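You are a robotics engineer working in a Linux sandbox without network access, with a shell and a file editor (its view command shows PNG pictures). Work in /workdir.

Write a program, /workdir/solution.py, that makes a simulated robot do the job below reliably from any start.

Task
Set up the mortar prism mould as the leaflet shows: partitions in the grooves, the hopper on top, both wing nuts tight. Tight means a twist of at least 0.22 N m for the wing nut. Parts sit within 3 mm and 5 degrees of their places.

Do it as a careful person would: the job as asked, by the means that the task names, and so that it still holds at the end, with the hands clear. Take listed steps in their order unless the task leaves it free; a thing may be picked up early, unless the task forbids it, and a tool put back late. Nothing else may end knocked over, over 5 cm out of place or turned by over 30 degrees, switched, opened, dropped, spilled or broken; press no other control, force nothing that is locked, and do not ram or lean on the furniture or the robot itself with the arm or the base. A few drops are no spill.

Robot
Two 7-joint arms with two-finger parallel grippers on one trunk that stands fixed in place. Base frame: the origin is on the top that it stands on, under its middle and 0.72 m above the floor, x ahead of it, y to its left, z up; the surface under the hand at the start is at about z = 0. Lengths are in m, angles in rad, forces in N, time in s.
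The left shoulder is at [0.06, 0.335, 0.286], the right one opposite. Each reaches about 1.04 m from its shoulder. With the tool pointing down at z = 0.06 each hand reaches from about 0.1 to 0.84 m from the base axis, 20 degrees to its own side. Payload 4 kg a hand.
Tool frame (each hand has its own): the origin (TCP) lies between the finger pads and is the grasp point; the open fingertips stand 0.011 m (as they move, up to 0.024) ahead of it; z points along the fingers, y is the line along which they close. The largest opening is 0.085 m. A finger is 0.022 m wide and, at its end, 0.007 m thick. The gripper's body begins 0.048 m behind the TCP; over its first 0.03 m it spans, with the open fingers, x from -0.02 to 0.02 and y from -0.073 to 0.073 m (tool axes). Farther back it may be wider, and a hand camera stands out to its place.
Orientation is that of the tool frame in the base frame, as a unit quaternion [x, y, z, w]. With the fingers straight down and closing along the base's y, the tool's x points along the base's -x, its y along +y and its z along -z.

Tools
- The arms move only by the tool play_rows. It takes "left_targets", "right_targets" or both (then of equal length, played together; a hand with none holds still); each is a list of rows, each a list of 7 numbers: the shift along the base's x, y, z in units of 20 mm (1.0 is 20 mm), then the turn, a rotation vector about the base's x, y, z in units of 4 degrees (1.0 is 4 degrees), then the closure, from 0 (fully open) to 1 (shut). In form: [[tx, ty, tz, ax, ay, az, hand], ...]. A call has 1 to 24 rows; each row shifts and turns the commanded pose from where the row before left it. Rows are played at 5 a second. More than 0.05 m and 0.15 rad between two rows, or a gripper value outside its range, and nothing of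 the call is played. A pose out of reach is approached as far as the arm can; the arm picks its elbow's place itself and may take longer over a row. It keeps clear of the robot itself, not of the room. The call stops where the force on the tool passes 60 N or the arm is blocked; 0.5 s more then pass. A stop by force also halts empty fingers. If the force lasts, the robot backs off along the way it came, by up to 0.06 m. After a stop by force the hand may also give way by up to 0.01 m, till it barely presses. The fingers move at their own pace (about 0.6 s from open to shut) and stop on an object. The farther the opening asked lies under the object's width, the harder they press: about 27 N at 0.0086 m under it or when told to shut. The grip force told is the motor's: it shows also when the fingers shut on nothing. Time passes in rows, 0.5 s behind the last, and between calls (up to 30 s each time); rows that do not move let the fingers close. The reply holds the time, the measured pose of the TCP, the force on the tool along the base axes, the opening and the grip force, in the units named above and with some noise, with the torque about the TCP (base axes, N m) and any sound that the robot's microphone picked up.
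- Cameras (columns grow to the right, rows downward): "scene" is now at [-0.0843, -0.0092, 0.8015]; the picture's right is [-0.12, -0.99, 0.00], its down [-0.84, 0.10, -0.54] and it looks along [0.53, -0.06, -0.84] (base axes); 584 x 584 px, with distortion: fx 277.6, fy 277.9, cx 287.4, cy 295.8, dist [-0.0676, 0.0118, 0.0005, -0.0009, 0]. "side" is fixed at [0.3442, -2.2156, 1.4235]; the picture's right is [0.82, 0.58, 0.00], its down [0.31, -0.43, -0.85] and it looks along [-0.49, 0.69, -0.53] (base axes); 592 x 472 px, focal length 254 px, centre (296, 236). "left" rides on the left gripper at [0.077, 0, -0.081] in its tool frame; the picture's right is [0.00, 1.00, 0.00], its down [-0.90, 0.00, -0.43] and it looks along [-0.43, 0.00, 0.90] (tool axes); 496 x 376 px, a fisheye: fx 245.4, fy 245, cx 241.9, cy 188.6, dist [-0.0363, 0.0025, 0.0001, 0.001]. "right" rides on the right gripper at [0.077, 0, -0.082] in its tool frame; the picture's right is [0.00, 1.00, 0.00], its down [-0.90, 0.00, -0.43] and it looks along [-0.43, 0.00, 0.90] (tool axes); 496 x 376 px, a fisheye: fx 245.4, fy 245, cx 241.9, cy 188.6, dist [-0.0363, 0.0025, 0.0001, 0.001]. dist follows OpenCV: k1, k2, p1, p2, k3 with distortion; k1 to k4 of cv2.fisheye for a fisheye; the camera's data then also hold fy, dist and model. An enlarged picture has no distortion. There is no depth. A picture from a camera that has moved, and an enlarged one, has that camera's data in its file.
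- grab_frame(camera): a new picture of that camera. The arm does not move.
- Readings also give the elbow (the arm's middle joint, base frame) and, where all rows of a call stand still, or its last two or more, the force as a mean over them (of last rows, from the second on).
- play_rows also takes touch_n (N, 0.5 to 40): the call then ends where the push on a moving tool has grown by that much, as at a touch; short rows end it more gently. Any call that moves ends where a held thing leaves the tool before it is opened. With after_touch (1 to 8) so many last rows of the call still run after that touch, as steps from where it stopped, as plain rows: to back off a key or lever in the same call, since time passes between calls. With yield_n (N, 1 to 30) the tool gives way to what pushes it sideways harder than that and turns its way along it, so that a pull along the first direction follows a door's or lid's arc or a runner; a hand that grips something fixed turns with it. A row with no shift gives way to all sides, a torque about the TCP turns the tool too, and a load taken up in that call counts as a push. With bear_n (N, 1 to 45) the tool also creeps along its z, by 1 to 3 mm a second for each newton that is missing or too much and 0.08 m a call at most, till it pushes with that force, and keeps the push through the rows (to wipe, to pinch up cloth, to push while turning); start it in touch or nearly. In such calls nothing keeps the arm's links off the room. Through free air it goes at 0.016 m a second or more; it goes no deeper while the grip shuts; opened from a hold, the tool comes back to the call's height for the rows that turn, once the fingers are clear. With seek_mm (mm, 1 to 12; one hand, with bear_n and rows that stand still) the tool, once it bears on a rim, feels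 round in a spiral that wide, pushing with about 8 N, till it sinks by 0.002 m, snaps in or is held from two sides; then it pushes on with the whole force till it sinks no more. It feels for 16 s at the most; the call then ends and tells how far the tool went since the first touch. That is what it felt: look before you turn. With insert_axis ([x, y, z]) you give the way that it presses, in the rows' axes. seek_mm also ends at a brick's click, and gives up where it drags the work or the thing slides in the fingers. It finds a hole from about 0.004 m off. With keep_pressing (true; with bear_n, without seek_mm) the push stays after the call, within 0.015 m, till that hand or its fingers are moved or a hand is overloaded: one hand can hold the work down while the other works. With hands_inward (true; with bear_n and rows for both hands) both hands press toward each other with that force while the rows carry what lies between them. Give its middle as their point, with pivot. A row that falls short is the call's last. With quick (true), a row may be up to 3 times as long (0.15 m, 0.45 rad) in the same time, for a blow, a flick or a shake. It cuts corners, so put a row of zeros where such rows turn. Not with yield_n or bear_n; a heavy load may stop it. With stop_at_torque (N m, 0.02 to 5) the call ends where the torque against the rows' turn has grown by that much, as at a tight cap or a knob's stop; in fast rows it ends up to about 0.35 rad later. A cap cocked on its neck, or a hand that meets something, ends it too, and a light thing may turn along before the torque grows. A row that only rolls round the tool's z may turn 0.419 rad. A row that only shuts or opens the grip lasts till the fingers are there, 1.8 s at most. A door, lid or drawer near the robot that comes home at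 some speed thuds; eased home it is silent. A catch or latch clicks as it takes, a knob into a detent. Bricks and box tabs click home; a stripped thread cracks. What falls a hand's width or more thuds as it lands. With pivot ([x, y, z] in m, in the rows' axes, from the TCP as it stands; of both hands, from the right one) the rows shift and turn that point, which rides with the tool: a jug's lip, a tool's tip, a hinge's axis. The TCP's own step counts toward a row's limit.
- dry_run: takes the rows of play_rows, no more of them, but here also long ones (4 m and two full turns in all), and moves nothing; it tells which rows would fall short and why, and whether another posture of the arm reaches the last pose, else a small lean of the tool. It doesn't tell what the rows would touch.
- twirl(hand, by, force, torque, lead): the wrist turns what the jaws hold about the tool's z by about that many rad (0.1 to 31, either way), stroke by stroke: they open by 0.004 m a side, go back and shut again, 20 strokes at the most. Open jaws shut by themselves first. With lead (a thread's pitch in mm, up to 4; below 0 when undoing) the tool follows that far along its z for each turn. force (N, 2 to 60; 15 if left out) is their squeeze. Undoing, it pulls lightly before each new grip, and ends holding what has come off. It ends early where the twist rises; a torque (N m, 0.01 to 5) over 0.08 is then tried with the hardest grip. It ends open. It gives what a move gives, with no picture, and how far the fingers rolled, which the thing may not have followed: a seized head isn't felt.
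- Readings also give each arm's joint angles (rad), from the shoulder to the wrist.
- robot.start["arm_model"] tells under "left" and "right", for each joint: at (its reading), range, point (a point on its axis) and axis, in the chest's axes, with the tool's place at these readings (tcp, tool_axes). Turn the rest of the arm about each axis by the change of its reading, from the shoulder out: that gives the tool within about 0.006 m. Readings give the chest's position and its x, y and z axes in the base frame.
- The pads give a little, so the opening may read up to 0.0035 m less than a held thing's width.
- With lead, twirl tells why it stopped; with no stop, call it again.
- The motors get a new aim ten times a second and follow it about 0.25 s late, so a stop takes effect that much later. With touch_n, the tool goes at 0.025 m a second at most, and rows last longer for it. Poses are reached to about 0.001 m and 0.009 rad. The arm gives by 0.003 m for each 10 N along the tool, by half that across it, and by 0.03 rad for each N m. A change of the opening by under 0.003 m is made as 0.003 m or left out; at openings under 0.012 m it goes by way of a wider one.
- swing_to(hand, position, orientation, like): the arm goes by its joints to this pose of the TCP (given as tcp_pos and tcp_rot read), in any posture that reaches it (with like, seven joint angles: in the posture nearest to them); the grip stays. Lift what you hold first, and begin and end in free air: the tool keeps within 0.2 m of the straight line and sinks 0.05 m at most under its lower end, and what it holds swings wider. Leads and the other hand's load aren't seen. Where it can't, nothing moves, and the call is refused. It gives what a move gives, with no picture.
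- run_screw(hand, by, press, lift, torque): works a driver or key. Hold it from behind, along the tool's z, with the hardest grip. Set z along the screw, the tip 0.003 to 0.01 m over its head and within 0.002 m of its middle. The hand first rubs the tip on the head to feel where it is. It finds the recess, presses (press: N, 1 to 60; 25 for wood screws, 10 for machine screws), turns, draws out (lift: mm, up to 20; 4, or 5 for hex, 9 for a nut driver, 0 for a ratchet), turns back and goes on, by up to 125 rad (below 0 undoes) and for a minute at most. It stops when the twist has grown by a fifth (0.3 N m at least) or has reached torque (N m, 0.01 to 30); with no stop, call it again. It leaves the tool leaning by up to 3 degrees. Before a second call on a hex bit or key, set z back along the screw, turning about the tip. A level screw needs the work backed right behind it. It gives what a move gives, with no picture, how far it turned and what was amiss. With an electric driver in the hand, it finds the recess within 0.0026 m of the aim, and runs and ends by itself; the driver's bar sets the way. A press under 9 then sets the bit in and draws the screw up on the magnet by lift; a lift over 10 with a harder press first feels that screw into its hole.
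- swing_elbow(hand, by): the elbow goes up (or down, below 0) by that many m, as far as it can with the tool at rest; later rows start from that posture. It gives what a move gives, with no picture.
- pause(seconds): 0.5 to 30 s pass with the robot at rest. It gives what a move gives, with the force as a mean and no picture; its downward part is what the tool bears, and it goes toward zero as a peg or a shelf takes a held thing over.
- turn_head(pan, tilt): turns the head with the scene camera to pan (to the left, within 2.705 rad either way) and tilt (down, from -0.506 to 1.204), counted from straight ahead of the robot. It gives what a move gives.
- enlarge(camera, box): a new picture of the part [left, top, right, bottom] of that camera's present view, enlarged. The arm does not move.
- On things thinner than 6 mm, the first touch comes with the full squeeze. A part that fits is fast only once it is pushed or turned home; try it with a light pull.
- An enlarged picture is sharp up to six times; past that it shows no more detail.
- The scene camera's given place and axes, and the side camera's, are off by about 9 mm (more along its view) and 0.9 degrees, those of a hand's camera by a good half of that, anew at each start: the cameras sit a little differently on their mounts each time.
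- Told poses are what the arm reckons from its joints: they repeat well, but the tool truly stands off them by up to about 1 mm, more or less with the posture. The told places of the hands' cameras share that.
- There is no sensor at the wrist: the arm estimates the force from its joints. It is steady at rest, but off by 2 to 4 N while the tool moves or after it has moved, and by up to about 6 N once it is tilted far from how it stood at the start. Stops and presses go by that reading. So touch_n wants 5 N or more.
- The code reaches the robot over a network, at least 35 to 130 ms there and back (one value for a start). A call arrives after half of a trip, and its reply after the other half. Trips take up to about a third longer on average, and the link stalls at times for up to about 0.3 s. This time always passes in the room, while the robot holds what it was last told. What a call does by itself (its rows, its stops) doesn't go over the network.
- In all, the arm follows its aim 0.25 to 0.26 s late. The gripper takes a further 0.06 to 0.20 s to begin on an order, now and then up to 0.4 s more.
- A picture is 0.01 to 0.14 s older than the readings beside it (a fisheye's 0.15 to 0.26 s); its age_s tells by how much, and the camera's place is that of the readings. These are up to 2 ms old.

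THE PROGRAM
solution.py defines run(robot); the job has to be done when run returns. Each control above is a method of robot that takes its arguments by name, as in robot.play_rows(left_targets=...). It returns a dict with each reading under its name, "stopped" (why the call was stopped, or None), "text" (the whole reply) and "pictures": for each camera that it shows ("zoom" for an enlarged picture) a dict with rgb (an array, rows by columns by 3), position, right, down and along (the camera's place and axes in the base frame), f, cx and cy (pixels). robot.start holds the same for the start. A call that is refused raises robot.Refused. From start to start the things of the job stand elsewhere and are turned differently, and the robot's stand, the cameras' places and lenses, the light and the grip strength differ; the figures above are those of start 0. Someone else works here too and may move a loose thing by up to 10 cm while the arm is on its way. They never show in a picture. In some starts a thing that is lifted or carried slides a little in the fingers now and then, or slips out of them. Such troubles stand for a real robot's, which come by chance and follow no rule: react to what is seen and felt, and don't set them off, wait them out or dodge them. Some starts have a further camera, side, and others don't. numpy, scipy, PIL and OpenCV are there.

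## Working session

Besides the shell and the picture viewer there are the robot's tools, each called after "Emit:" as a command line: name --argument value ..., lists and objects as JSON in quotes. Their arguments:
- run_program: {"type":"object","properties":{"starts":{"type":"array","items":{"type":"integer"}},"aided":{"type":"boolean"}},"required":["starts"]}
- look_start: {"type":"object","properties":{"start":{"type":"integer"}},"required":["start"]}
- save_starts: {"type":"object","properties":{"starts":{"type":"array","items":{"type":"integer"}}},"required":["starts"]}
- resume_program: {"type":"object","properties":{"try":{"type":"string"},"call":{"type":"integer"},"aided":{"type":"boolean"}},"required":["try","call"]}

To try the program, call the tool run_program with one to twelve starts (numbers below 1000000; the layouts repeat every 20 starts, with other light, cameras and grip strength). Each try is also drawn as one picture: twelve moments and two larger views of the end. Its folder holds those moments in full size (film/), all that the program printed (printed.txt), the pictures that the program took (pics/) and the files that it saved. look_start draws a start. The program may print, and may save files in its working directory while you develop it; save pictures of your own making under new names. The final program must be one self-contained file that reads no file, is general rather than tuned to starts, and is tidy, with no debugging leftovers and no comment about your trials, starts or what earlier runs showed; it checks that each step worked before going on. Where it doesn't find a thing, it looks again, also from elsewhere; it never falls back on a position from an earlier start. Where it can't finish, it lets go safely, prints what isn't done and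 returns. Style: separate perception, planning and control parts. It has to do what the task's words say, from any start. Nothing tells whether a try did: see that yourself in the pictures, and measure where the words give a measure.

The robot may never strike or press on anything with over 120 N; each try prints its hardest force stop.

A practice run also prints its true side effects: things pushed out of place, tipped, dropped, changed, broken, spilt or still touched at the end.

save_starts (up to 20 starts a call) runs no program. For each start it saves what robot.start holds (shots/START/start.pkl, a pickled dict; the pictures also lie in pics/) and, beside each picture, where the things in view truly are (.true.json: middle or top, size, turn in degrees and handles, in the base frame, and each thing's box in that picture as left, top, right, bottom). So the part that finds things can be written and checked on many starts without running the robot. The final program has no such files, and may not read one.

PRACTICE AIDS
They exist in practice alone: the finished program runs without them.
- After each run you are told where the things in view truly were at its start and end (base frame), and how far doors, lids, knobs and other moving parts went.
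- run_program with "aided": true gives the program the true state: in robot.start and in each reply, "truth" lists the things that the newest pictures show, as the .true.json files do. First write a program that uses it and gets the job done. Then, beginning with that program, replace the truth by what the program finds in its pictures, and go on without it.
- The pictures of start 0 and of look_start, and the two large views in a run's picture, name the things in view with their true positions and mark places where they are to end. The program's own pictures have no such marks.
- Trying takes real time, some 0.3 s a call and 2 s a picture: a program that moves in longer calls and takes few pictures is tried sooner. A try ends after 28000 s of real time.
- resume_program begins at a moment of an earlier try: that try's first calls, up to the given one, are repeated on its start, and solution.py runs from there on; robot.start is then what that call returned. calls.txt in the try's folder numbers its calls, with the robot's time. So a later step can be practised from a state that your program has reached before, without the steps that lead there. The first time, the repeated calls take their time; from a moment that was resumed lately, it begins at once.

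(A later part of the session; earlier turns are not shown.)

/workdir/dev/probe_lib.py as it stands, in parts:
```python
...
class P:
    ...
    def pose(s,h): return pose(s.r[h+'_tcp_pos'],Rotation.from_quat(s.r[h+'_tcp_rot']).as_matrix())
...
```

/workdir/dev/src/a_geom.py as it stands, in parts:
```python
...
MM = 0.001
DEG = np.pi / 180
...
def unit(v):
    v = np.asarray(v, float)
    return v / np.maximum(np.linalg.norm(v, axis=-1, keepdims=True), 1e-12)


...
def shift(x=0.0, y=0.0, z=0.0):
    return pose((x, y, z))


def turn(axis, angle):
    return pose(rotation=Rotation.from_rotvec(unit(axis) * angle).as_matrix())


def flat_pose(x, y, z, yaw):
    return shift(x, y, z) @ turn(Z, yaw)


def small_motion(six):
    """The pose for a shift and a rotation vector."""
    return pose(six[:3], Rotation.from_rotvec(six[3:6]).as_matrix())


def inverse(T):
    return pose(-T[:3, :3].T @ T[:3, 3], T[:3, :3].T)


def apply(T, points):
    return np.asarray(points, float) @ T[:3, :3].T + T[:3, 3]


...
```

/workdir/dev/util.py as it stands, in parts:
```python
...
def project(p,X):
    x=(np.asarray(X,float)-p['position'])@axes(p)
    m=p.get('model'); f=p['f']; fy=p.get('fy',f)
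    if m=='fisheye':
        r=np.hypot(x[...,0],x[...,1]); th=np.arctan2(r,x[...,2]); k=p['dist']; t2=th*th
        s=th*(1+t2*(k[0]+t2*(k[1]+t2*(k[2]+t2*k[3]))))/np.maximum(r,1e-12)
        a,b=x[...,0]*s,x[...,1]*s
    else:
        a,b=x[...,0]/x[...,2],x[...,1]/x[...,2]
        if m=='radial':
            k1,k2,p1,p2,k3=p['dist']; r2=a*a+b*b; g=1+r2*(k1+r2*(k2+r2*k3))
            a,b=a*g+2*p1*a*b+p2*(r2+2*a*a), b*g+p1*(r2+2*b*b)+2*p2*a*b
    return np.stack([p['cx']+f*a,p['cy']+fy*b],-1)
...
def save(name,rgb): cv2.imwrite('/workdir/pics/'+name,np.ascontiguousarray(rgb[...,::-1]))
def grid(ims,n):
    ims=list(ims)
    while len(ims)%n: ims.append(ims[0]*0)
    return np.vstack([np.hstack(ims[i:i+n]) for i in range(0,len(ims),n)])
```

View /workdir/pics/z.png

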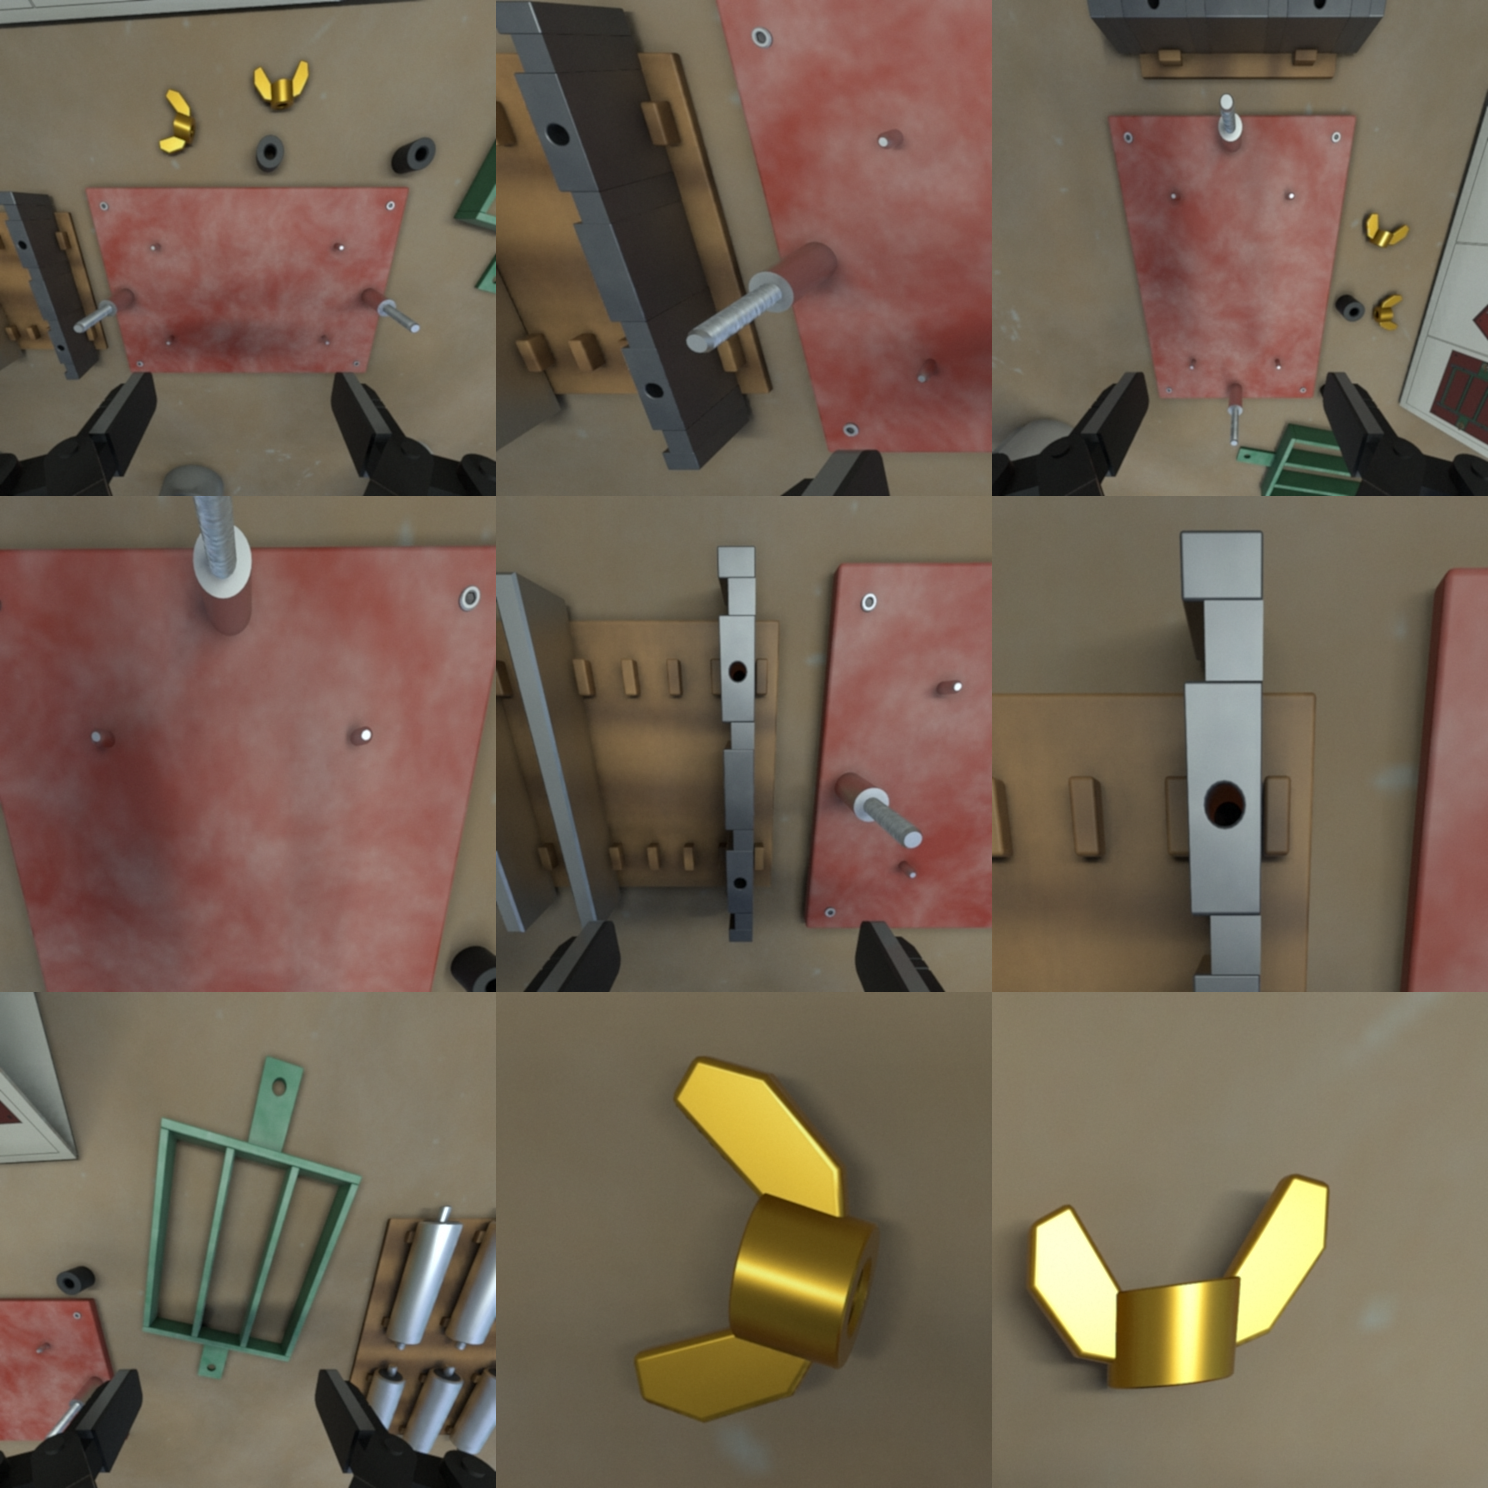

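View /workdir/pics/z2.png

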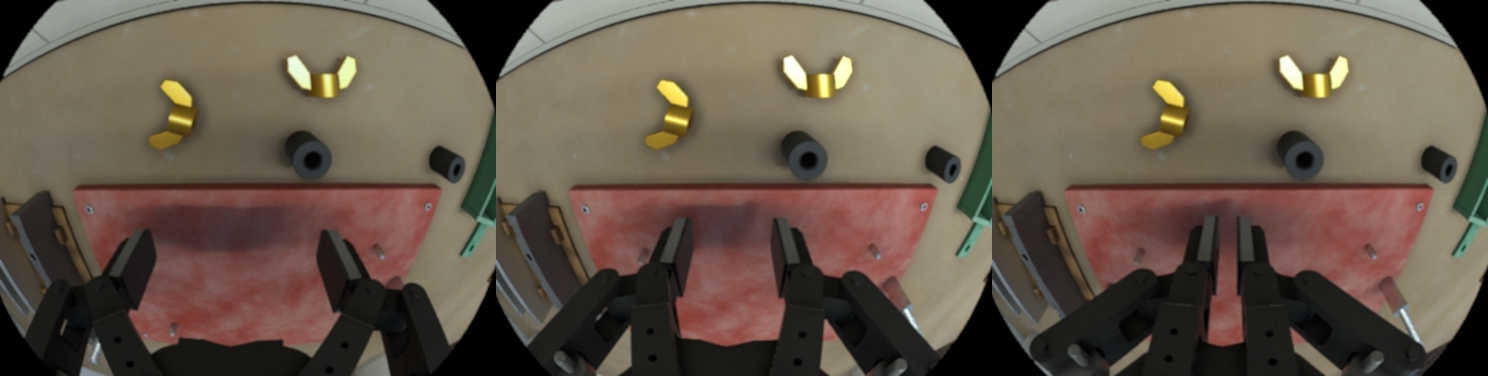

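```bash
cd /workdir/dev; cat > src/b_solids.py <<'E'


class Solids:
    """A set of boxes and upright cylinders, each with its own pose."""

    def __init__(self, poses=(), halves=(), rounds=()):
        self.poses = np.array(poses, float).reshape(-1, 4, 4)
        self.halves = np.array(halves, float).reshape(-1, 3)
        self.rounds = np.array(rounds, bool)

    def __add__(self, other):
        return Solids(np.concatenate([self.poses, other.poses]),
                      np.concatenate([self.halves, other.halves]),
                      np.concatenate([self.rounds, other.rounds]))

    def __len__(self):
        return len(self.poses)

    def at(self, T):
        return Solids(T @ self.poses, self.halves, self.rounds)

    def grown(self, by):
        return Solids(self.poses, self.halves + by, self.rounds)

    def only(self, keep):
        return Solids(self.poses[keep], self.halves[keep], self.rounds[keep])

    def _local(self, points):
        return (points[None] - self.poses[:, None, :3, 3]) @ self.poses[:, :3, :3]

    def gaps(self, points):
        """Signed distances, one row for each solid and one column for each point."""
        local = np.abs(self._local(points))
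        over = local - self.halves[:, None]
        if self.rounds.any():
            radial = np.hypot(local[self.rounds, :, 0], local[self.rounds, :, 1])
            over[self.rounds, :, 0] = radial - self.halves[self.rounds, :1]
            over[self.rounds, :, 1] = -1.0
        a, b, c = over[..., 0], over[..., 1], over[..., 2]
        outside = np.sqrt(np.maximum(a, 0) ** 2 + np.maximum(b, 0) ** 2 + np.maximum(c, 0) ** 2)
        return outside + np.minimum(np.maximum(np.maximum(a, b), c), 0)

    def hide(self, points, eye):
        """Which points lie behind a solid, seen from the eye."""
        if not len(self):
            return np.zeros(len(points), bool)
        start = self._local(eye[None])
        way = self._local(points) - start
        way = np.where(np.abs(way) < 1e-9, 1e-9, way)
        a, b = (-self.halves[:, None] - start) / way, (self.halves[:, None] - start) / way
        enter, leave = np.minimum(a, b).max(axis=2), np.maximum(a, b).min(axis=2)
        if self.rounds.any():
            s, w = start[self.rounds, :, :2], way[self.rounds, :, :2]
            square = (w * w).sum(2)
            middle = -(s * w).sum(2) / square
            rest = middle ** 2 - ((s * s).sum(2) - self.halves[self.rounds, :1] ** 2) / square
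            half = np.where(rest > 0, np.sqrt(np.abs(rest)), -1.0)
            enter[self.rounds] = np.maximum(enter[self.rounds], middle - half)
            leave[self.rounds] = np.minimum(leave[self.rounds], middle + half)
        return ((enter < leave) & (enter < 1) & (leave > 0)).any(axis=0)


def box(x0, x1, y0, y1, z0, z1):
    low, high = np.sort([[x0, y0, z0], [x1, y1, z1]], axis=0)
    return Solids([pose((low + high) / 2)], [(high - low) / 2], [False])


def cylinder(x, y, radius, z0, z1):
    return Solids([shift(x, y, (z0 + z1) / 2)], [(radius, radius, abs(z1 - z0) / 2)], [True])


def union(solids):
    return sum(solids, Solids())


class Shape:
    """A rigid thing: its solids, and the edges by which it is seen."""

    def __init__(self, solids):
        self.solids = solids
        self.points, self.tangents = np.empty((0, 3)), np.empty((0, 3))
        self.weights = np.empty(0)
        self.shafts = []

    def _add(self, points, tangents, weight):
        self.points = np.vstack([self.points, points])
        self.tangents = np.vstack([self.tangents, np.broadcast_to(tangents, points.shape)])
        self.weights = np.concatenate([self.weights, np.full(len(points), weight)])

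    def line(self, a, b, step=3 * MM, weight=1.0):
        a, b = np.array(a, float), np.array(b, float)
        n = max(3, round(np.linalg.norm(b - a) / step))
        self._add(a + np.linspace(1, n, n)[:, None] / (n + 1) * (b - a), unit(b - a), weight)

    def outline(self, corners, step=3 * MM, weight=1.0):
        for a, b in zip(corners, corners[1:] + corners[:1]):
            self.line(a, b, step, weight)

    def rectangle(self, x0, x1, y0, y1, z, step=3 * MM, weight=1.0):
        self.outline([(x0, y0, z), (x1, y0, z), (x1, y1, z), (x0, y1, z)], step, weight)

    def circle(self, x, y, radius, z, n=16, weight=1.0):
        a = np.arange(n) * 2 * np.pi / n
        out = np.stack([np.cos(a), np.sin(a), 0 * a], axis=1)
        self._add((x, y, z) + radius * out, np.cross(Z, out), weight)

    def shaft(self, x, y, radius, z0, z1, n=8, weight=1.0):
        """The two outlines of an upright cylinder, which depend on the viewpoint."""
        self.shafts.append((np.array([x, y, 0.0]), radius, np.linspace(z0, z1, n + 2)[1:-1], weight))

    def edges(self, eye):
        """Points, tangents and weights of the edges for an eye in the shape's own frame."""
        points, tangents, weights = [self.points], [self.tangents], [self.weights]
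        for foot, radius, heights, weight in self.shafts:
            away = np.hypot(*(eye - foot)[:2])
            if away > 1.5 * radius:
                bearing = np.arctan2(eye[1] - foot[1], eye[0] - foot[0])
                for a in bearing + np.array([-1, 1]) * np.arccos(radius / away):
                    rim = foot + radius * np.array([np.cos(a), np.sin(a), 0])
                    points.append(rim + heights[:, None] * Z)
                    tangents.append(np.tile(Z, (len(heights), 1)))
                    weights.append(np.full(len(heights), weight))
        return np.vstack(points), np.vstack(tangents), np.concatenate(weights)
E
cat > src/c_gripper.py <<'E'


# ======================================================================
# The gripper, in its tool frame
# ======================================================================

FULL_OPENING = 0.085
PAD_LENGTH, PAD_HALF_WIDTH, PAD_THICKNESS = 0.0375, 0.011, 0.0075


def finger_joints(opening):
    """(y, z) of the joints of one finger's linkage: inner, pad, outer, elbow and drive."""
    inner, drive = np.array([0.0132, -0.0775]), np.array([0.0306, -0.0835])
    lean = np.arcsin((opening / 2 + PAD_THICKNESS - inner[0]) / 0.0575)
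    pad = inner + 0.0575 * np.array([np.sin(lean), np.cos(lean)])
    swing = 0.570 - lean
    elbow = drive + 0.0318 * np.array([np.cos(swing), np.sin(swing)])
    return inner, pad, pad + (0.018, -0.0065), elbow, drive


def tip_ahead(opening):
    """How far the fingertips stand ahead of the TCP."""
    return finger_joints(opening)[1][1] + 0.0445


def gripper_solids(opening):
    """The fingers and the palm, as they hide things from the hand's camera."""
    inner, pad, outer, elbow, drive = finger_joints(opening)
    tip, near = tip_ahead(opening), opening / 2

    def link(a, b, half_width):
        length = np.linalg.norm(b - a) / 2 + 0.007
        slope = turn(X, np.arctan2(b[1] - a[1], b[0] - a[0]))
        return box(-half_width, half_width, -length, length, -0.007, 0.007).at(shift(0, *(a + b) / 2) @ slope)

    finger = union([box(-PAD_HALF_WIDTH, PAD_HALF_WIDTH, near, near + PAD_THICKNESS, tip - PAD_LENGTH, tip),
                    box(-0.011, 0.011, near, near + 0.014, pad[1], tip - 0.015),
                    link(inner, pad, 0.0195), link(pad, outer, 0.0135),
                    link(outer, elbow, 0.0135), link(elbow, drive, 0.0135)])
    return finger + finger.at(turn(Z, np.pi)) + box(-0.0375, 0.0375, -0.043, 0.043, -0.14, -0.066)
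E
cat > src/e_view.py <<'E'


# ======================================================================
# Perception: pictures, and fitting a shape's edges to them
# ======================================================================


class Mount:
    """How a camera truly sits, as a correction to its told pose."""

    def __init__(self):
        self.error = np.eye(4)


class View:
    """One picture with its camera. `blinds` are solids in front of the lens (the fingers)."""

    def __init__(self, picture, mount, blinds=None):
        self.rgb = np.asarray(picture["rgb"])
        self.height, self.width = self.rgb.shape[:2]
        axes = np.array([picture["right"], picture["down"], picture["along"]]).T
        self.told = pose(picture["position"], Rotation.from_matrix(axes).as_matrix())
        self.mount = mount
        self.blinds = blinds if blinds is not None else Solids()
        self.f = np.array([picture["f"], picture.get("fy", picture["f"])])
        self.centre = np.array([picture["cx"], picture["cy"]])
        self.model, self.dist = picture.get("model"), picture.get("dist")
        if self.model is None:
            self.centre = self.centre - 0.5
        self.smooth = cv2.GaussianBlur(self.rgb.astype(np.float32), (0, 0), 0.7)
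        self.tone = np.log(self.smooth + 25)

    @property
    def camera(self):
        return self.told @ self.mount.error

    @property
    def eye(self):
        return self.camera[:3, 3]

    def project(self, points, camera=None):
        p = apply(inverse(self.camera if camera is None else camera), points)
        if self.model == "fisheye":
            radius = np.maximum(np.hypot(p[..., 0], p[..., 1]), 1e-9)
            angle = np.arctan2(radius, p[..., 2])
            bent = angle * np.polyval([*self.dist[::-1], 1], angle ** 2)
            flat = p[..., :2] * np.where(angle < 1.0, bent / radius, 1e4)[..., None]
        else:
            flat = p[..., :2] / np.maximum(p[..., 2:], 1e-4)
            if self.model == "radial":
                square = np.minimum((flat ** 2).sum(-1, keepdims=True), 3.0)
                flat = flat * (1 + square * (self.dist[0] + square * self.dist[1]))
        return self.centre + self.f * flat

    def inside(self, pixels, border=2):
        return ((pixels > border) & (pixels < (self.width - 1 - border, self.height - 1 - border))).all(-1)

    def sees(self, points, others=None):
        """Which of the points are in the picture and not hidden."""
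        seen = self.inside(self.project(points))
        screens = self.blinds if others is None else self.blinds + others
        seen[seen] = ~screens.hide(points[seen], self.eye)
        return seen


def sample(image, pixels):
    """The image at a two-dimensional array of pixel places."""
    pixels = np.clip(pixels, -9, 9999).astype(np.float32)
    return cv2.remap(image, pixels[..., 0], pixels[..., 1], cv2.INTER_LINEAR, borderMode=cv2.BORDER_REPLICATE)


class EdgeProfiles:
    """The picture's edge strength across each visible edge point of a shape."""

    STEPS = np.arange(-20, 21)

    def __init__(self, view, shape, T, reach, others):
        points, tangents, weights = shape.edges(apply(inverse(T), view.eye))
        screens = shape.solids.grown(-0.3 * MM).at(T) + others.grown(0.5 * MM)
        seen = view.sees(apply(T, points), screens)
        self.view, self.points, self.weights = view, points[seen], weights[seen]
        self.count = len(self.points)
        if not self.count:
            return
        placed = apply(T, self.points)
        self.pixels = view.project(placed)
        along = unit(view.project(apply(T, self.points + 0.1 * MM * tangents[seen])) - self.pixels)
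        self.normals = along[:, ::-1] * (1, -1)
        self.scale = view.f[0] / np.maximum(apply(inverse(view.camera), placed)[:, 2], 0.02)
        stride = np.maximum(reach * self.scale / 14, 0.5)
        self.offsets = stride[:, None] * self.STEPS
        across = self.pixels[:, None] + self.offsets[..., None] * self.normals[:, None]
        span = np.maximum(stride, 1.0)[:, None, None] * self.normals[:, None]
        slope = sum(sample(view.tone, across + span + side * along[:, None])
                    - sample(view.tone, across - span + side * along[:, None]) for side in (-1.5, 0, 1.5)) / 3
        strength = np.sqrt((slope ** 2).mean(axis=2))
        before, after = np.roll(strength, 1, axis=1), np.roll(strength, -1, axis=1)
        peak = (strength > before) & (strength >= after) & view.inside(across)
        peak[:, [0, -1]] = False
        bend = np.minimum(before - 2 * strength + after, -1e-6)
        self.offsets = self.offsets + peak * stride[:, None] * 0.5 * (before - after) / bend
        self.peaks = peak * strength ** 2 / (strength ** 2 + 0.07 ** 2) * (0.5 + 0.5 * np.minimum(strength / 0.4, 1))

    def shifts(self, T, camera=None):
        """How far, in pixels, each edge point moves across its edge under another pose."""
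        return ((self.view.project(apply(T, self.points), camera) - self.pixels) * self.normals).sum(1)


class Fit:
    """A fitted pose, the share of its edges that the pictures show, and its uncertainty."""

    def __init__(self, T, support=0.0, count=0, sigma=np.full(6, np.inf)):
        self.pose, self.support, self.count, self.sigma = T, support, count, sigma


def fit_shape(views, shape, guess, sigma, reach, others=None, mount=None, prior=None):
    """Fit a shape's pose, and a camera's mount if given, to the edges in the views.

    The pose may leave `prior` (the guess by default) by about `sigma`: three shifts and three
    turns in its own frame. Edges are sought as far as `reach` from their guessed places.
    """
    others = Solids() if others is None else others
    prior = guess if prior is None else prior
    sigma = np.concatenate([sigma, [5 * MM] * 3 + [0.7 * DEG] * 3]) if mount else np.array(sigma, float)
    poses = [inverse(prior) @ guess] + ([mount.error] if mount else [])
    x = np.concatenate([np.r_[T[:3, 3], Rotation.from_matrix(T[:3, :3]).as_rotvec()] for T in poses])

    def shifts(profiles, x):
        T = prior @ small_motion(x)
        return np.concatenate([p.shifts(T, p.view.told @ small_motion(x[6:]) if p.view.mount is mount else None)
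                               for p in profiles])

    for window in (reach, max(reach / 2.5, 0.6 * MM), 0.5 * MM):
        profiles = [EdgeProfiles(v, shape, prior @ small_motion(x), window, others) for v in views]
        profiles = [p for p in profiles if p.count]
        if not profiles:
            return Fit(guess)
        J = np.stack([shifts(profiles, x + step) / 1e-5 for step in 1e-5 * np.eye(len(x))], axis=1)
        offsets, peaks, scale, weights = (np.concatenate([getattr(p, name) for p in profiles])
                                          for name in ("offsets", "peaks", "scale", "weights"))
        noise = np.hypot(0.5, 0.15 * MM * scale)
        change = np.zeros(len(x))
        for width in np.geomspace(0.7 * window, 0.25 * window, 8):
            spread = np.hypot(noise, width * scale)
            likely = peaks * np.exp(-0.5 * ((offsets - (J @ change)[:, None]) / spread[:, None]) ** 2)
            total = likely.sum(1)
            target = (likely * offsets).sum(1) / np.maximum(total, 1e-9)
            trust = weights * total / (total + 0.15) / spread ** 2 / 4
            normal = (J.T * trust) @ J + np.diag(sigma ** -2.0)
            change = np.linalg.solve(normal, J.T @ (trust * target) - x / sigma ** 2)
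        x = x + change
        if mount:
            mount.error = small_motion(x[6:])
    close = np.abs(offsets - (J @ change)[:, None]) < 2.2 * noise[:, None]
    support = np.average(np.minimum((peaks * close).max(1) / 0.4, 1), weights=weights)
    return Fit(prior @ small_motion(x), float(support), len(weights), np.sqrt(np.diag(np.linalg.inv(normal)))[:6])
E
cat > dv.py <<'E'
import glob,pickle,json,time
exec(''.join(open(f).read() for f in sorted(glob.glob('/workdir/dev/src/[a-y]_*.py'))))
from util import start,truth,save,grid
np.set_printoptions(precision=4,suppress=True,linewidth=170)
def ortho(v,T,x0,x1,y0,y1,z=0,res=0.0005,gridstep=None):
    xs=np.arange(x0,x1,res); ys=np.arange(y1,y0,-res)
    P=np.stack(np.broadcast_arrays(xs[None,:],ys[:,None],z),-1)
    im=sample(v.rgb,v.project(apply(T,P))).copy()
    if gridstep:
        for x in np.arange(np.ceil(x0/gridstep),x1/gridstep)*gridstep:
            for y in np.arange(np.ceil(y0/gridstep),y1/gridstep)*gridstep:
                cv2.circle(im,(round((x-x0)/res),round((y1-y)/res)),1 if abs(x)>1e-6 and abs(y)>1e-6 else 2,(0,255,255),-1)
    return im
def draw(v,items,k=1,others=None):
    im=cv2.resize(v.rgb,None,fx=k,fy=k,interpolation=cv2.INTER_CUBIC)
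    for sh,T in items:
        p,_,_=sh.edges(apply(inverse(T),v.eye)); p=apply(T,p)
        s=v.sees(p,sh.solids.grown(-0.3*MM).at(T)+(others or Solids()))
        for u in (v.project(p[s])+0.5)*k-0.5: cv2.circle(im,tuple(np.round(u*16).astype(int)),8,(0,255,255),-1,cv2.LINE_AA,4)
    return im
def six(T): return np.r_[T[:3,3]*1000,Rotation.from_matrix(T[:3,:3]).as_rotvec()/DEG].round(2)
E
cat > m1.py <<'E'
from dv import *
L=pickle.load(open('../runs/004_start0/log.pkl','rb'))
m=Mount()
V=[View(l['pic'],m,gripper_solids(l['w']).grown(0.0015).at(l['pose'])) for l in L]
# hand-picked points (screws, pins, stud tops) in three views
obs={0:{'s++':(103.5,205.5),'s+-':(391,205),'s-+':(140,364),'s--':(356,364),'p++':(152,247),'p+-':(341,247),'p-+':(168,341),'p--':(328,342),'tL':(77,329),'tR':(416,328)},
3:{'s++':(344,137),'s-+':(136,137),'s--':(177,390),'s+-':(311,390),'p++':(299,196),'p-+':(181,196),'p--':(200,367),'p+-':(286,367),'tL':(234.5,101),'tR':(242,443)},
12:{'s++':(470,102),'p++':(366,239),'p-+':(96,241)},
13:{'s++':(373,106),'s-+':(334,416.5),'p++':(461.5,190.5),'p-+':(416.5,378.5),'tL':(416.5,343)}}
def pts(g):
    d={}
    for a,sa in (('+',1),('-',-1)):
        for b,sb in (('+',1),('-',-1)):
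            d['s'+a+b]=(sa*g[0],sb*g[1],g[2]); d['p'+a+b]=(sa*g[3],sb*g[4],g[5])
    d['tL']=(0,g[6],g[7]); d['tR']=(0,-g[6],g[7]); return d
def res(x):
    T=flat_pose(x[0],x[1],0,x[2]); m.error=small_motion(x[3:9]); d=pts(x[9:])
    r=[V[i].project(apply(T,d[k]))-u for i,o in obs.items() for k,u in o.items()]
    return np.r_[np.ravel(r),x[3:6]/0.01,x[6:9]/0.02]
r=least_squares(res,np.r_[0.338,-0.092,0,np.zeros(6),0.085,0.13,0.012,0.05,0.087,0.022,0.128,0.1])
print(r.x,np.std(r.fun)); res(r.x)
T=flat_pose(r.x[0],r.x[1],0,r.x[2])
pickle.dump((T,m.error),open('cal0.pkl','wb'))
save('z.png',grid([ortho(V[i],T,-.12,.12,-.16,.16,r.x[11],0.0005,0.01) for i in (0,3,6)],3))
E
python3 m1.py
```

```text
[ 0.3334 -0.0929  0.0006  0.0037  0.0007  0.0003  0.0038 -0.0039 -0.0007  0.085   0.1301  0.0111  0.05    0.0871  0.023   0.1284  0.0919] 0.3774465065538429
```

View /workdir/pics/z.png

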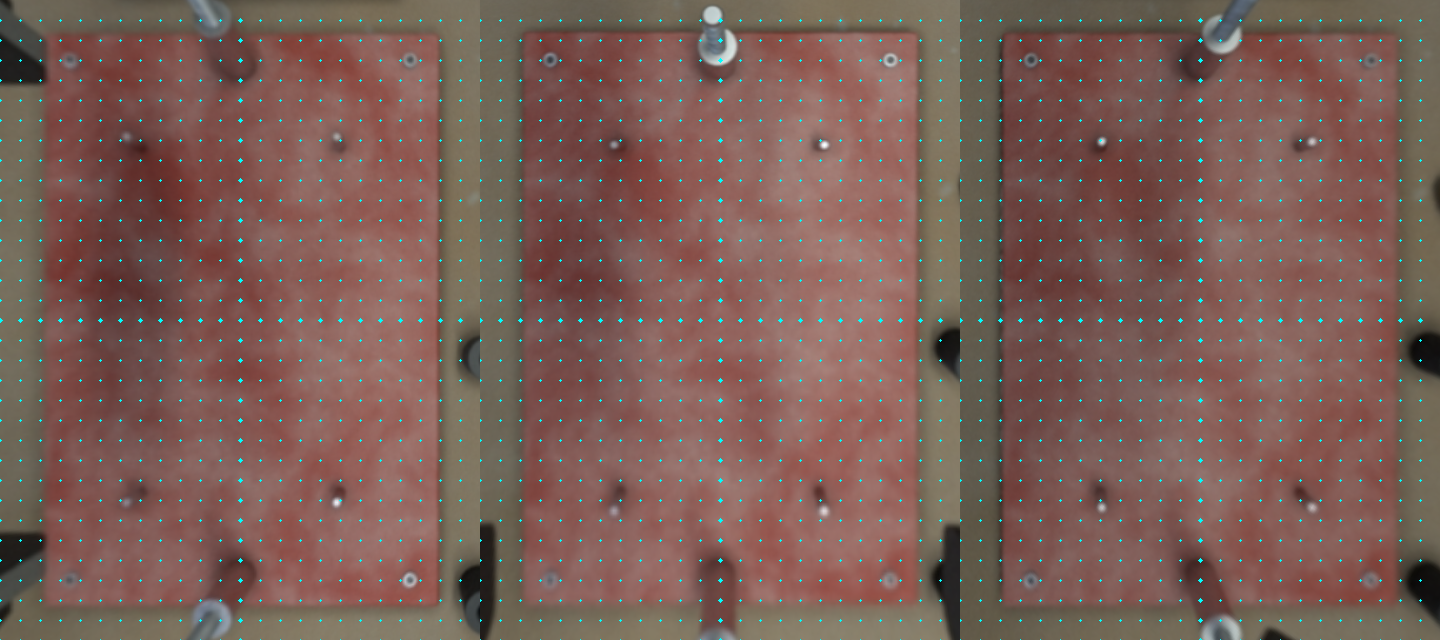

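```bash
cd /workdir/dev; cat > dimfit.py <<'E'
from dv import *
def dimfit(views,fn,dims,T,sig,mount=None,others=None,dsig=0.003,wins=(0.002,0.001,0.0006,0.0005),fixed=()):
    others=others or Solids()
    names=list(dims); d=np.array([dims[k] for k in names])*MM; d0=d.copy()
    ds=np.array([1e-6 if k in fixed else dsig for k in names])
    x=np.zeros(12)
    if mount: x[6:]=np.r_[mount.error[:3,3],Rotation.from_matrix(mount.error[:3,:3]).as_rotvec()]
    sigma=np.r_[sig,[0.005]*3,[0.012]*3,ds]
    for window in wins:
        sh=fn(**dict(zip(names,d))); Tn=T@small_motion(x)
        prof=[]
        for v in views:
            p=EdgeProfiles(v,sh,Tn,window,others)
            if not p.count: continue
            p.eye=apply(inverse(Tn),v.eye)
            p.seen=v.sees(apply(Tn,sh.edges(p.eye)[0]),sh.solids.grown(-0.3*MM).at(Tn)+others.grown(0.5*MM)); prof.append(p)
        def shifts(z):
            s=fn(**dict(zip(names,z[12:]))); out=[]
            for p in prof:
                p.points=s.edges(p.eye)[0][p.seen]
                out.append(p.shifts(T@small_motion(z),p.view.told@small_motion(z[6:12]) if mount else None))
            return np.concatenate(out)
        z=np.r_[x,d]; J=np.stack([shifts(z+s)/1e-7 for s in 1e-7*np.eye(len(z))],1)
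        offsets,peaks,scale,weights=(np.concatenate([getattr(p,n) for p in prof]) for n in ("offsets","peaks","scale","weights"))
        noise=np.hypot(0.5,0.15*MM*scale); ch=np.zeros(len(z))
        for width in np.geomspace(0.7*window,0.25*window,8):
            spread=np.hypot(noise,width*scale)
            lk=peaks*np.exp(-0.5*((offsets-(J@ch)[:,None])/spread[:,None])**2); tot=lk.sum(1)
            tg=(lk*offsets).sum(1)/np.maximum(tot,1e-9); tr=weights*tot/(tot+0.15)/spread**2
            N=(J.T*tr)@J+np.diag(sigma**-2.); ch=np.linalg.solve(N,J.T@(tr*tg)-(z-np.r_[np.zeros(12),d0])/sigma**2)
        z=z+ch; x=z[:12]; d=z[12:]
        if mount: mount.error=small_motion(x[6:])
    print({k:round(float(v*1000),2) for k,v in zip(names,d)},'pose',six(T@small_motion(x)), 'mount',six(mount.error) if mount else '')
    return fn(**dict(zip(names,d))),T@small_motion(x)
E
cat > m2.py <<'E'
from dimfit import *
L=pickle.load(open('../runs/004_start0/log.pkl','rb'))
m=Mount(); T,m.error=pickle.load(open('cal0.pkl','rb'))
V=[View(l['pic'],m,gripper_solids(l['w']).grown(0.0015).at(l['pose'])) for l in L]
def base(hx,hy,top,sx,sy,sz,sr,sr2,px,py,pz,pr,pr2,ty,tz,tr,tr2,cr,cz):
    s=Shape(union([box(-hx,hx,-hy,hy,0,top)]+[cylinder(0,b*ty,cr,top,cz)+cylinder(0,b*ty,tr,cz,tz-0.001) for b in (1,-1)]))
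    s.rectangle(-hx,hx,-hy,hy,top,0.0061)
    for b in (1,-1):
        for a in (1,-1):
            s.circle(a*sx,b*sy,sr,sz,12); s.circle(a*sx,b*sy,sr2,sz,8); s.circle(a*px,b*py,pr,pz,12); s.shaft(a*px,b*py,pr2,top,pz-0.001,4)
        s.circle(0,b*ty,tr2,tz,12); s.circle(0,b*ty,cr,cz,24); s.shaft(0,b*ty,tr,cz,tz,12); s.shaft(0,b*ty,cr,top,cz,8)
    return s
sh,T=dimfit(V[:15],base,dict(hx=98,hy=143,top=10,sx=85,sy=130,sz=11,sr=4,sr2=2,px=50,py=87,pz=22,pr=2,pr2=3,ty=128,tz=91,tr=4,tr2=3,cr=8,cz=49),T,[.003,.003,1e-6,1e-6,1e-6,.02],m)
pickle.dump((T,m.error),open('cal0.pkl','wb'))
def endp(hl,ht,g1,g2,gw,gd,hx,hy,hr,H):
    s=Shape(box(-hl,hl,-ht,ht-gd,0,H))
    c=[(-hl,-ht,H),(hl,-ht,H),(hl,ht,H)]
    for g in (g2,g1,-g1,-g2): c+=[(g+gw/2,ht,H),(g+gw/2,ht-gd,H),(g-gw/2,ht-gd,H),(g-gw/2,ht,H)]
    s.outline(c+[(-hl,ht,H)],0.0021)
    for a in (1,-1): s.circle(a*hx,hy,hr,H,24)
    return s
e,Te=dimfit([V[i] for i in (1,13,14)],endp,dict(hl=90,ht=7,g1=25,g2=75,gw=12,gd=4,hx=50,hy=0,hr=3.5,H=40),flat_pose(.338,.098,.005,0),[.003,.003,1e-6,1e-6,1e-6,.02])
save('z.png',grid([draw(V[1],[(sh,T),(e,Te)]),draw(V[12],[(sh,T)]),draw(V[14],[(sh,T),(e,Te)]),
 ortho(V[15],flat_pose(.473,-.386,0,-14*DEG),-.124,.124,-.124,.124,.028,0.0005,0.01),ortho(V[16],flat_pose(.473,-.386,0,-14*DEG),-.148,.1,-.124,.124,.005,0.0005,0.01),
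 ortho(V[17],flat_pose(.477,-.035,0,162*DEG),-.0248,.0248,-.0248,.0248,.0105,0.0001,0.005)[:496,:496]],3))
E
python3 m2.py
```

```text
{'hx': 98.92, 'hy': 143.89, 'top': 6.47, 'sx': 85.05, 'sy': 130.02, 'sz': 8.31, 'sr': 3.39, 'sr2': 3.39, 'px': 50.04, 'py': 87.07, 'pz': 20.46, 'pr': 1.66, 'pr2': 3.02, 'ty': 128.03, 'tz': 89.07, 'tr': 3.94, 'tr2': 3.07, 'cr': 8.09, 'cz': 45.31} pose [333.29 -92.64  -0.    -0.     0.    -0.03] mount [ 3.55 -0.56  2.71  0.21 -0.18  0.02]
{'hl': 87.26, 'ht': 6.74, 'g1': 24.46, 'g2': 73.06, 'gw': 11.42, 'gd': 3.51, 'hx': 48.82, 'hy': 0.01, 'hr': 3.43, 'H': 38.68} pose [339.53  97.31   5.    -0.    -0.    -0.01] mount 
```

View /workdir/pics/z.png

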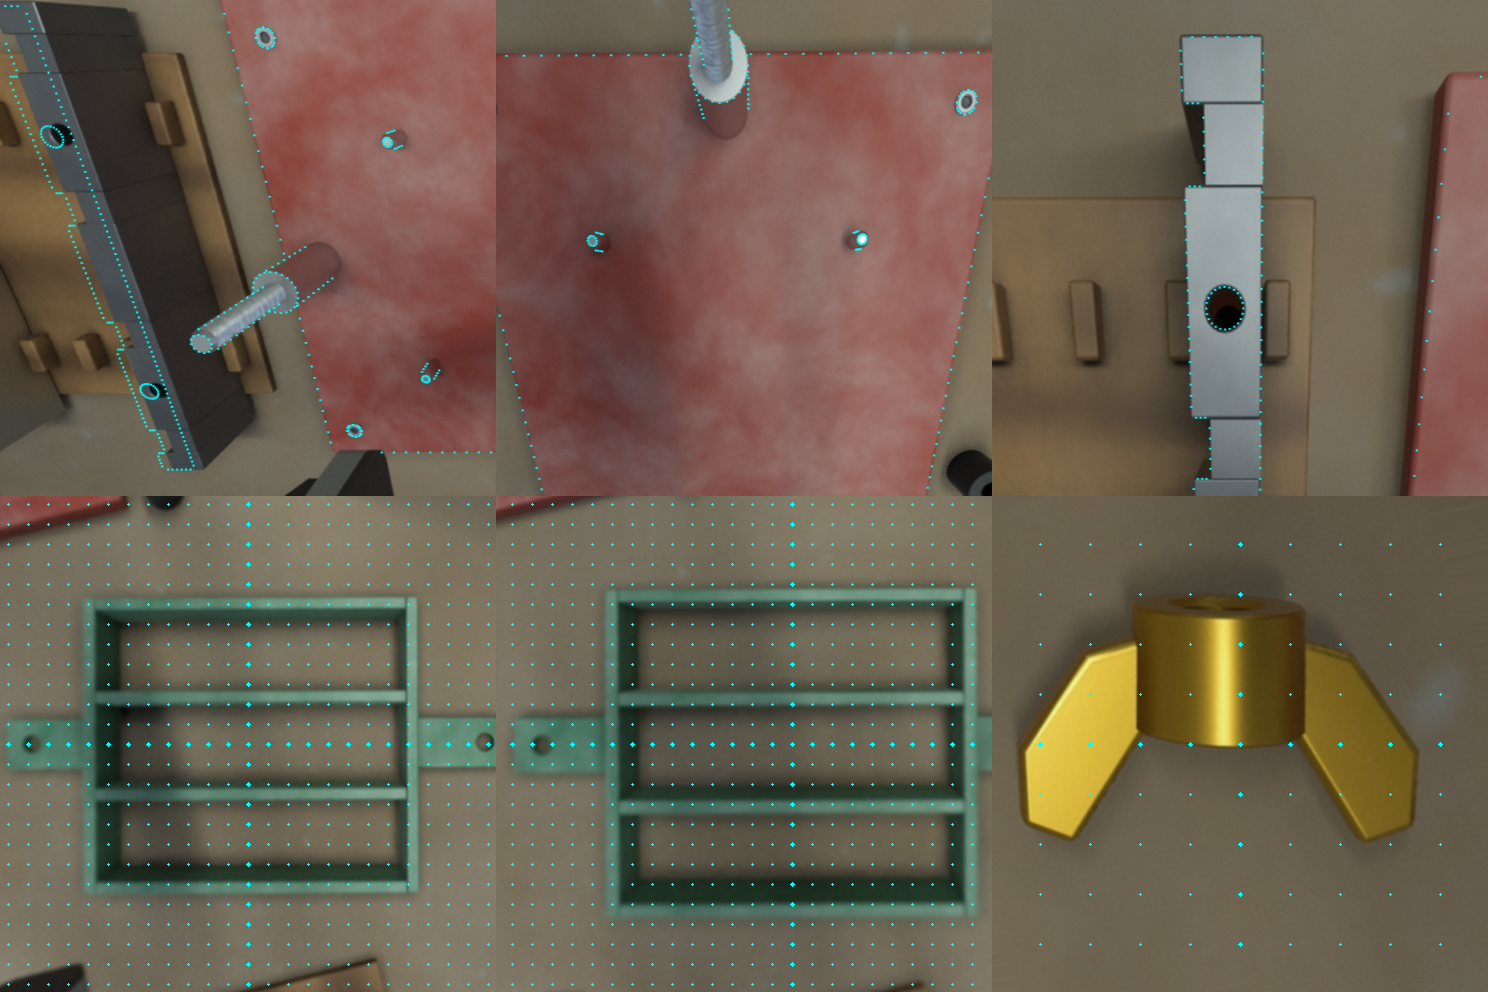

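```bash
cd /workdir/dev; cat > m3.py <<'E'
from dimfit import *
src=open('m2.py').read()
exec(src[src.index('L=pickle'):src.index('sh,T=dimfit')]); exec(src[src.index('def endp'):src.index('e,Te=')])
def both(ex,ey,eh,ht,gw,gd,hr,hl,**k):
    s=base(**k); e=endp(hl,ht,.025,.075,gw,gd,.05,0,hr,eh); Te=shift(ex,ey,0)
    s.solids=s.solids+e.solids.at(Te); s.points=np.vstack([s.points,apply(Te,e.points)]); s.tangents=np.vstack([s.tangents,e.tangents]); s.weights=np.r_[s.weights,e.weights]
    return s
dz=4.5
m.error=m.error@shift(*(-dz*MM*np.array([0,.43,.9])))
sh,T=dimfit(V[:15],both,dict(ex=4.7,ey=190.6,eh=45,ht=7,gw=11.7,gd=3.6,hr=3.5,hl=90,hx=98,hy=143,top=12,sx=85,sy=130,sz=13,sr=3.5,sr2=1.5,px=50,py=87,pz=25,pr=1.7,pr2=3,ty=128,tz=93.5,tr=4,tr2=3,cr=8,cz=50),T,[.003,.003,1e-6,1e-6,1e-6,.02],m,fixed=('eh',),wins=(.002,.001,.0006,.0005,.0005))
pickle.dump((T,m.error),open('cal1.pkl','wb'))
def hop(ox,oy,ix,iy,w1,w2,H,ex,ey,ez,hx,hr):
    s=Shape(union([box(a*ix,a*ox,-oy,oy,0,H)+box(-ox,ox,a*iy,a*oy,0,H)+box(-ox,ox,a*w1,a*w2,0,H) for a in (1,-1)]))
    s.rectangle(-ox,ox,-oy,oy,H,0.0043)
    for a,b in ((-iy,-w2),(-w1,w1),(w2,iy)): s.rectangle(-ix,ix,a,b,H,0.0043)
    for a in (1,-1):
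        s.line((a*ox,ey,ez),(a*ex,ey,ez),0.0031);s.line((a*ox,-ey,ez),(a*ex,-ey,ez),0.0031);s.line((a*ex,ey,ez),(a*ex,-ey,ez),0.0031); s.circle(a*hx,0,hr,ez,24)
    return s
h,Th=dimfit([V[15],V[16]],hop,dict(ox=86,oy=76,ix=80,iy=70,w1=22,w2=28,H=28,ex=142,ey=14,ez=4,hx=128,hr=5.5),flat_pose(.473,-.386,0,-14*DEG),[.003,.003,1e-6,1e-6,1e-6,.02])
def slv(r,H,r2,r3):
    s=Shape(cylinder(0,0,r,0,H)); s.circle(0,0,r,H,32); s.circle(0,0,r3,H-(r2-r3),24); s.circle(0,0,r2,H,24); s.shaft(0,0,r,0,H); return s
sl,Ts=dimfit([V[0],V[3],V[6],V[19]],slv,dict(r=11,H=26,r2=5.7,r3=4.5),flat_pose(.456,-.111,0,0),[.003,.003,1e-6,1e-6,1e-6,1e-6])
save('z.png',grid([draw(V[14],[(sh,T)]),draw(V[15],[(h,Th)]),
 ortho(V[17],flat_pose(.477,-.035,0,162*DEG),-.0248,.0248,-.0248,.0248,.0115,0.0001,0.005)[:496,:496],
 ortho(V[18],flat_pose(.502,-.119,0,96*DEG),-.0248,.0248,-.0248,.0248,.0115,0.0001,0.005)[:496,:496]],2))
E
python3 m3.py
```

```text
{'ex': 5.03, 'ey': 190.05, 'eh': 45.0, 'ht': 7.01, 'gw': 11.51, 'gd': 3.67, 'hr': 3.24, 'hl': 89.85, 'hx': 98.7, 'hy': 143.54, 'top': 13.02, 'sx': 84.95, 'sy': 129.91, 'sz': 14.44, 'sr': 3.35, 'sr2': 1.57, 'px': 48.51, 'py': 84.89, 'pz': 32.45, 'pr': 0.0, 'pr2': 0.85, 'ty': 128.02, 'tz': 94.94, 'tr': 3.93, 'tr2': 3.08, 'cr': 8.08, 'cz': 51.22} pose [333.3  -92.63  -0.    -0.     0.    -0.05] mount [ 3.54  1.65 -2.59  0.13 -0.18  0.04]
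{'ox': 85.91, 'oy': 75.94, 'ix': 80.14, 'iy': 70.24, 'w1': 22.02, 'w2': 27.97, 'H': 27.46, 'ex': 141.74, 'ey': 13.71, 'ez': 6.43, 'hx': 128.03, 'hr': 4.95} pose [ 472.81 -386.89    0.     -0.     -0.    -13.74] mount 
{'r': 10.86, 'H': 25.64, 'r2': 4.29, 'r3': 4.26} pose [ 456.89 -111.45   -0.      0.      0.     -0.  ] mount 
```

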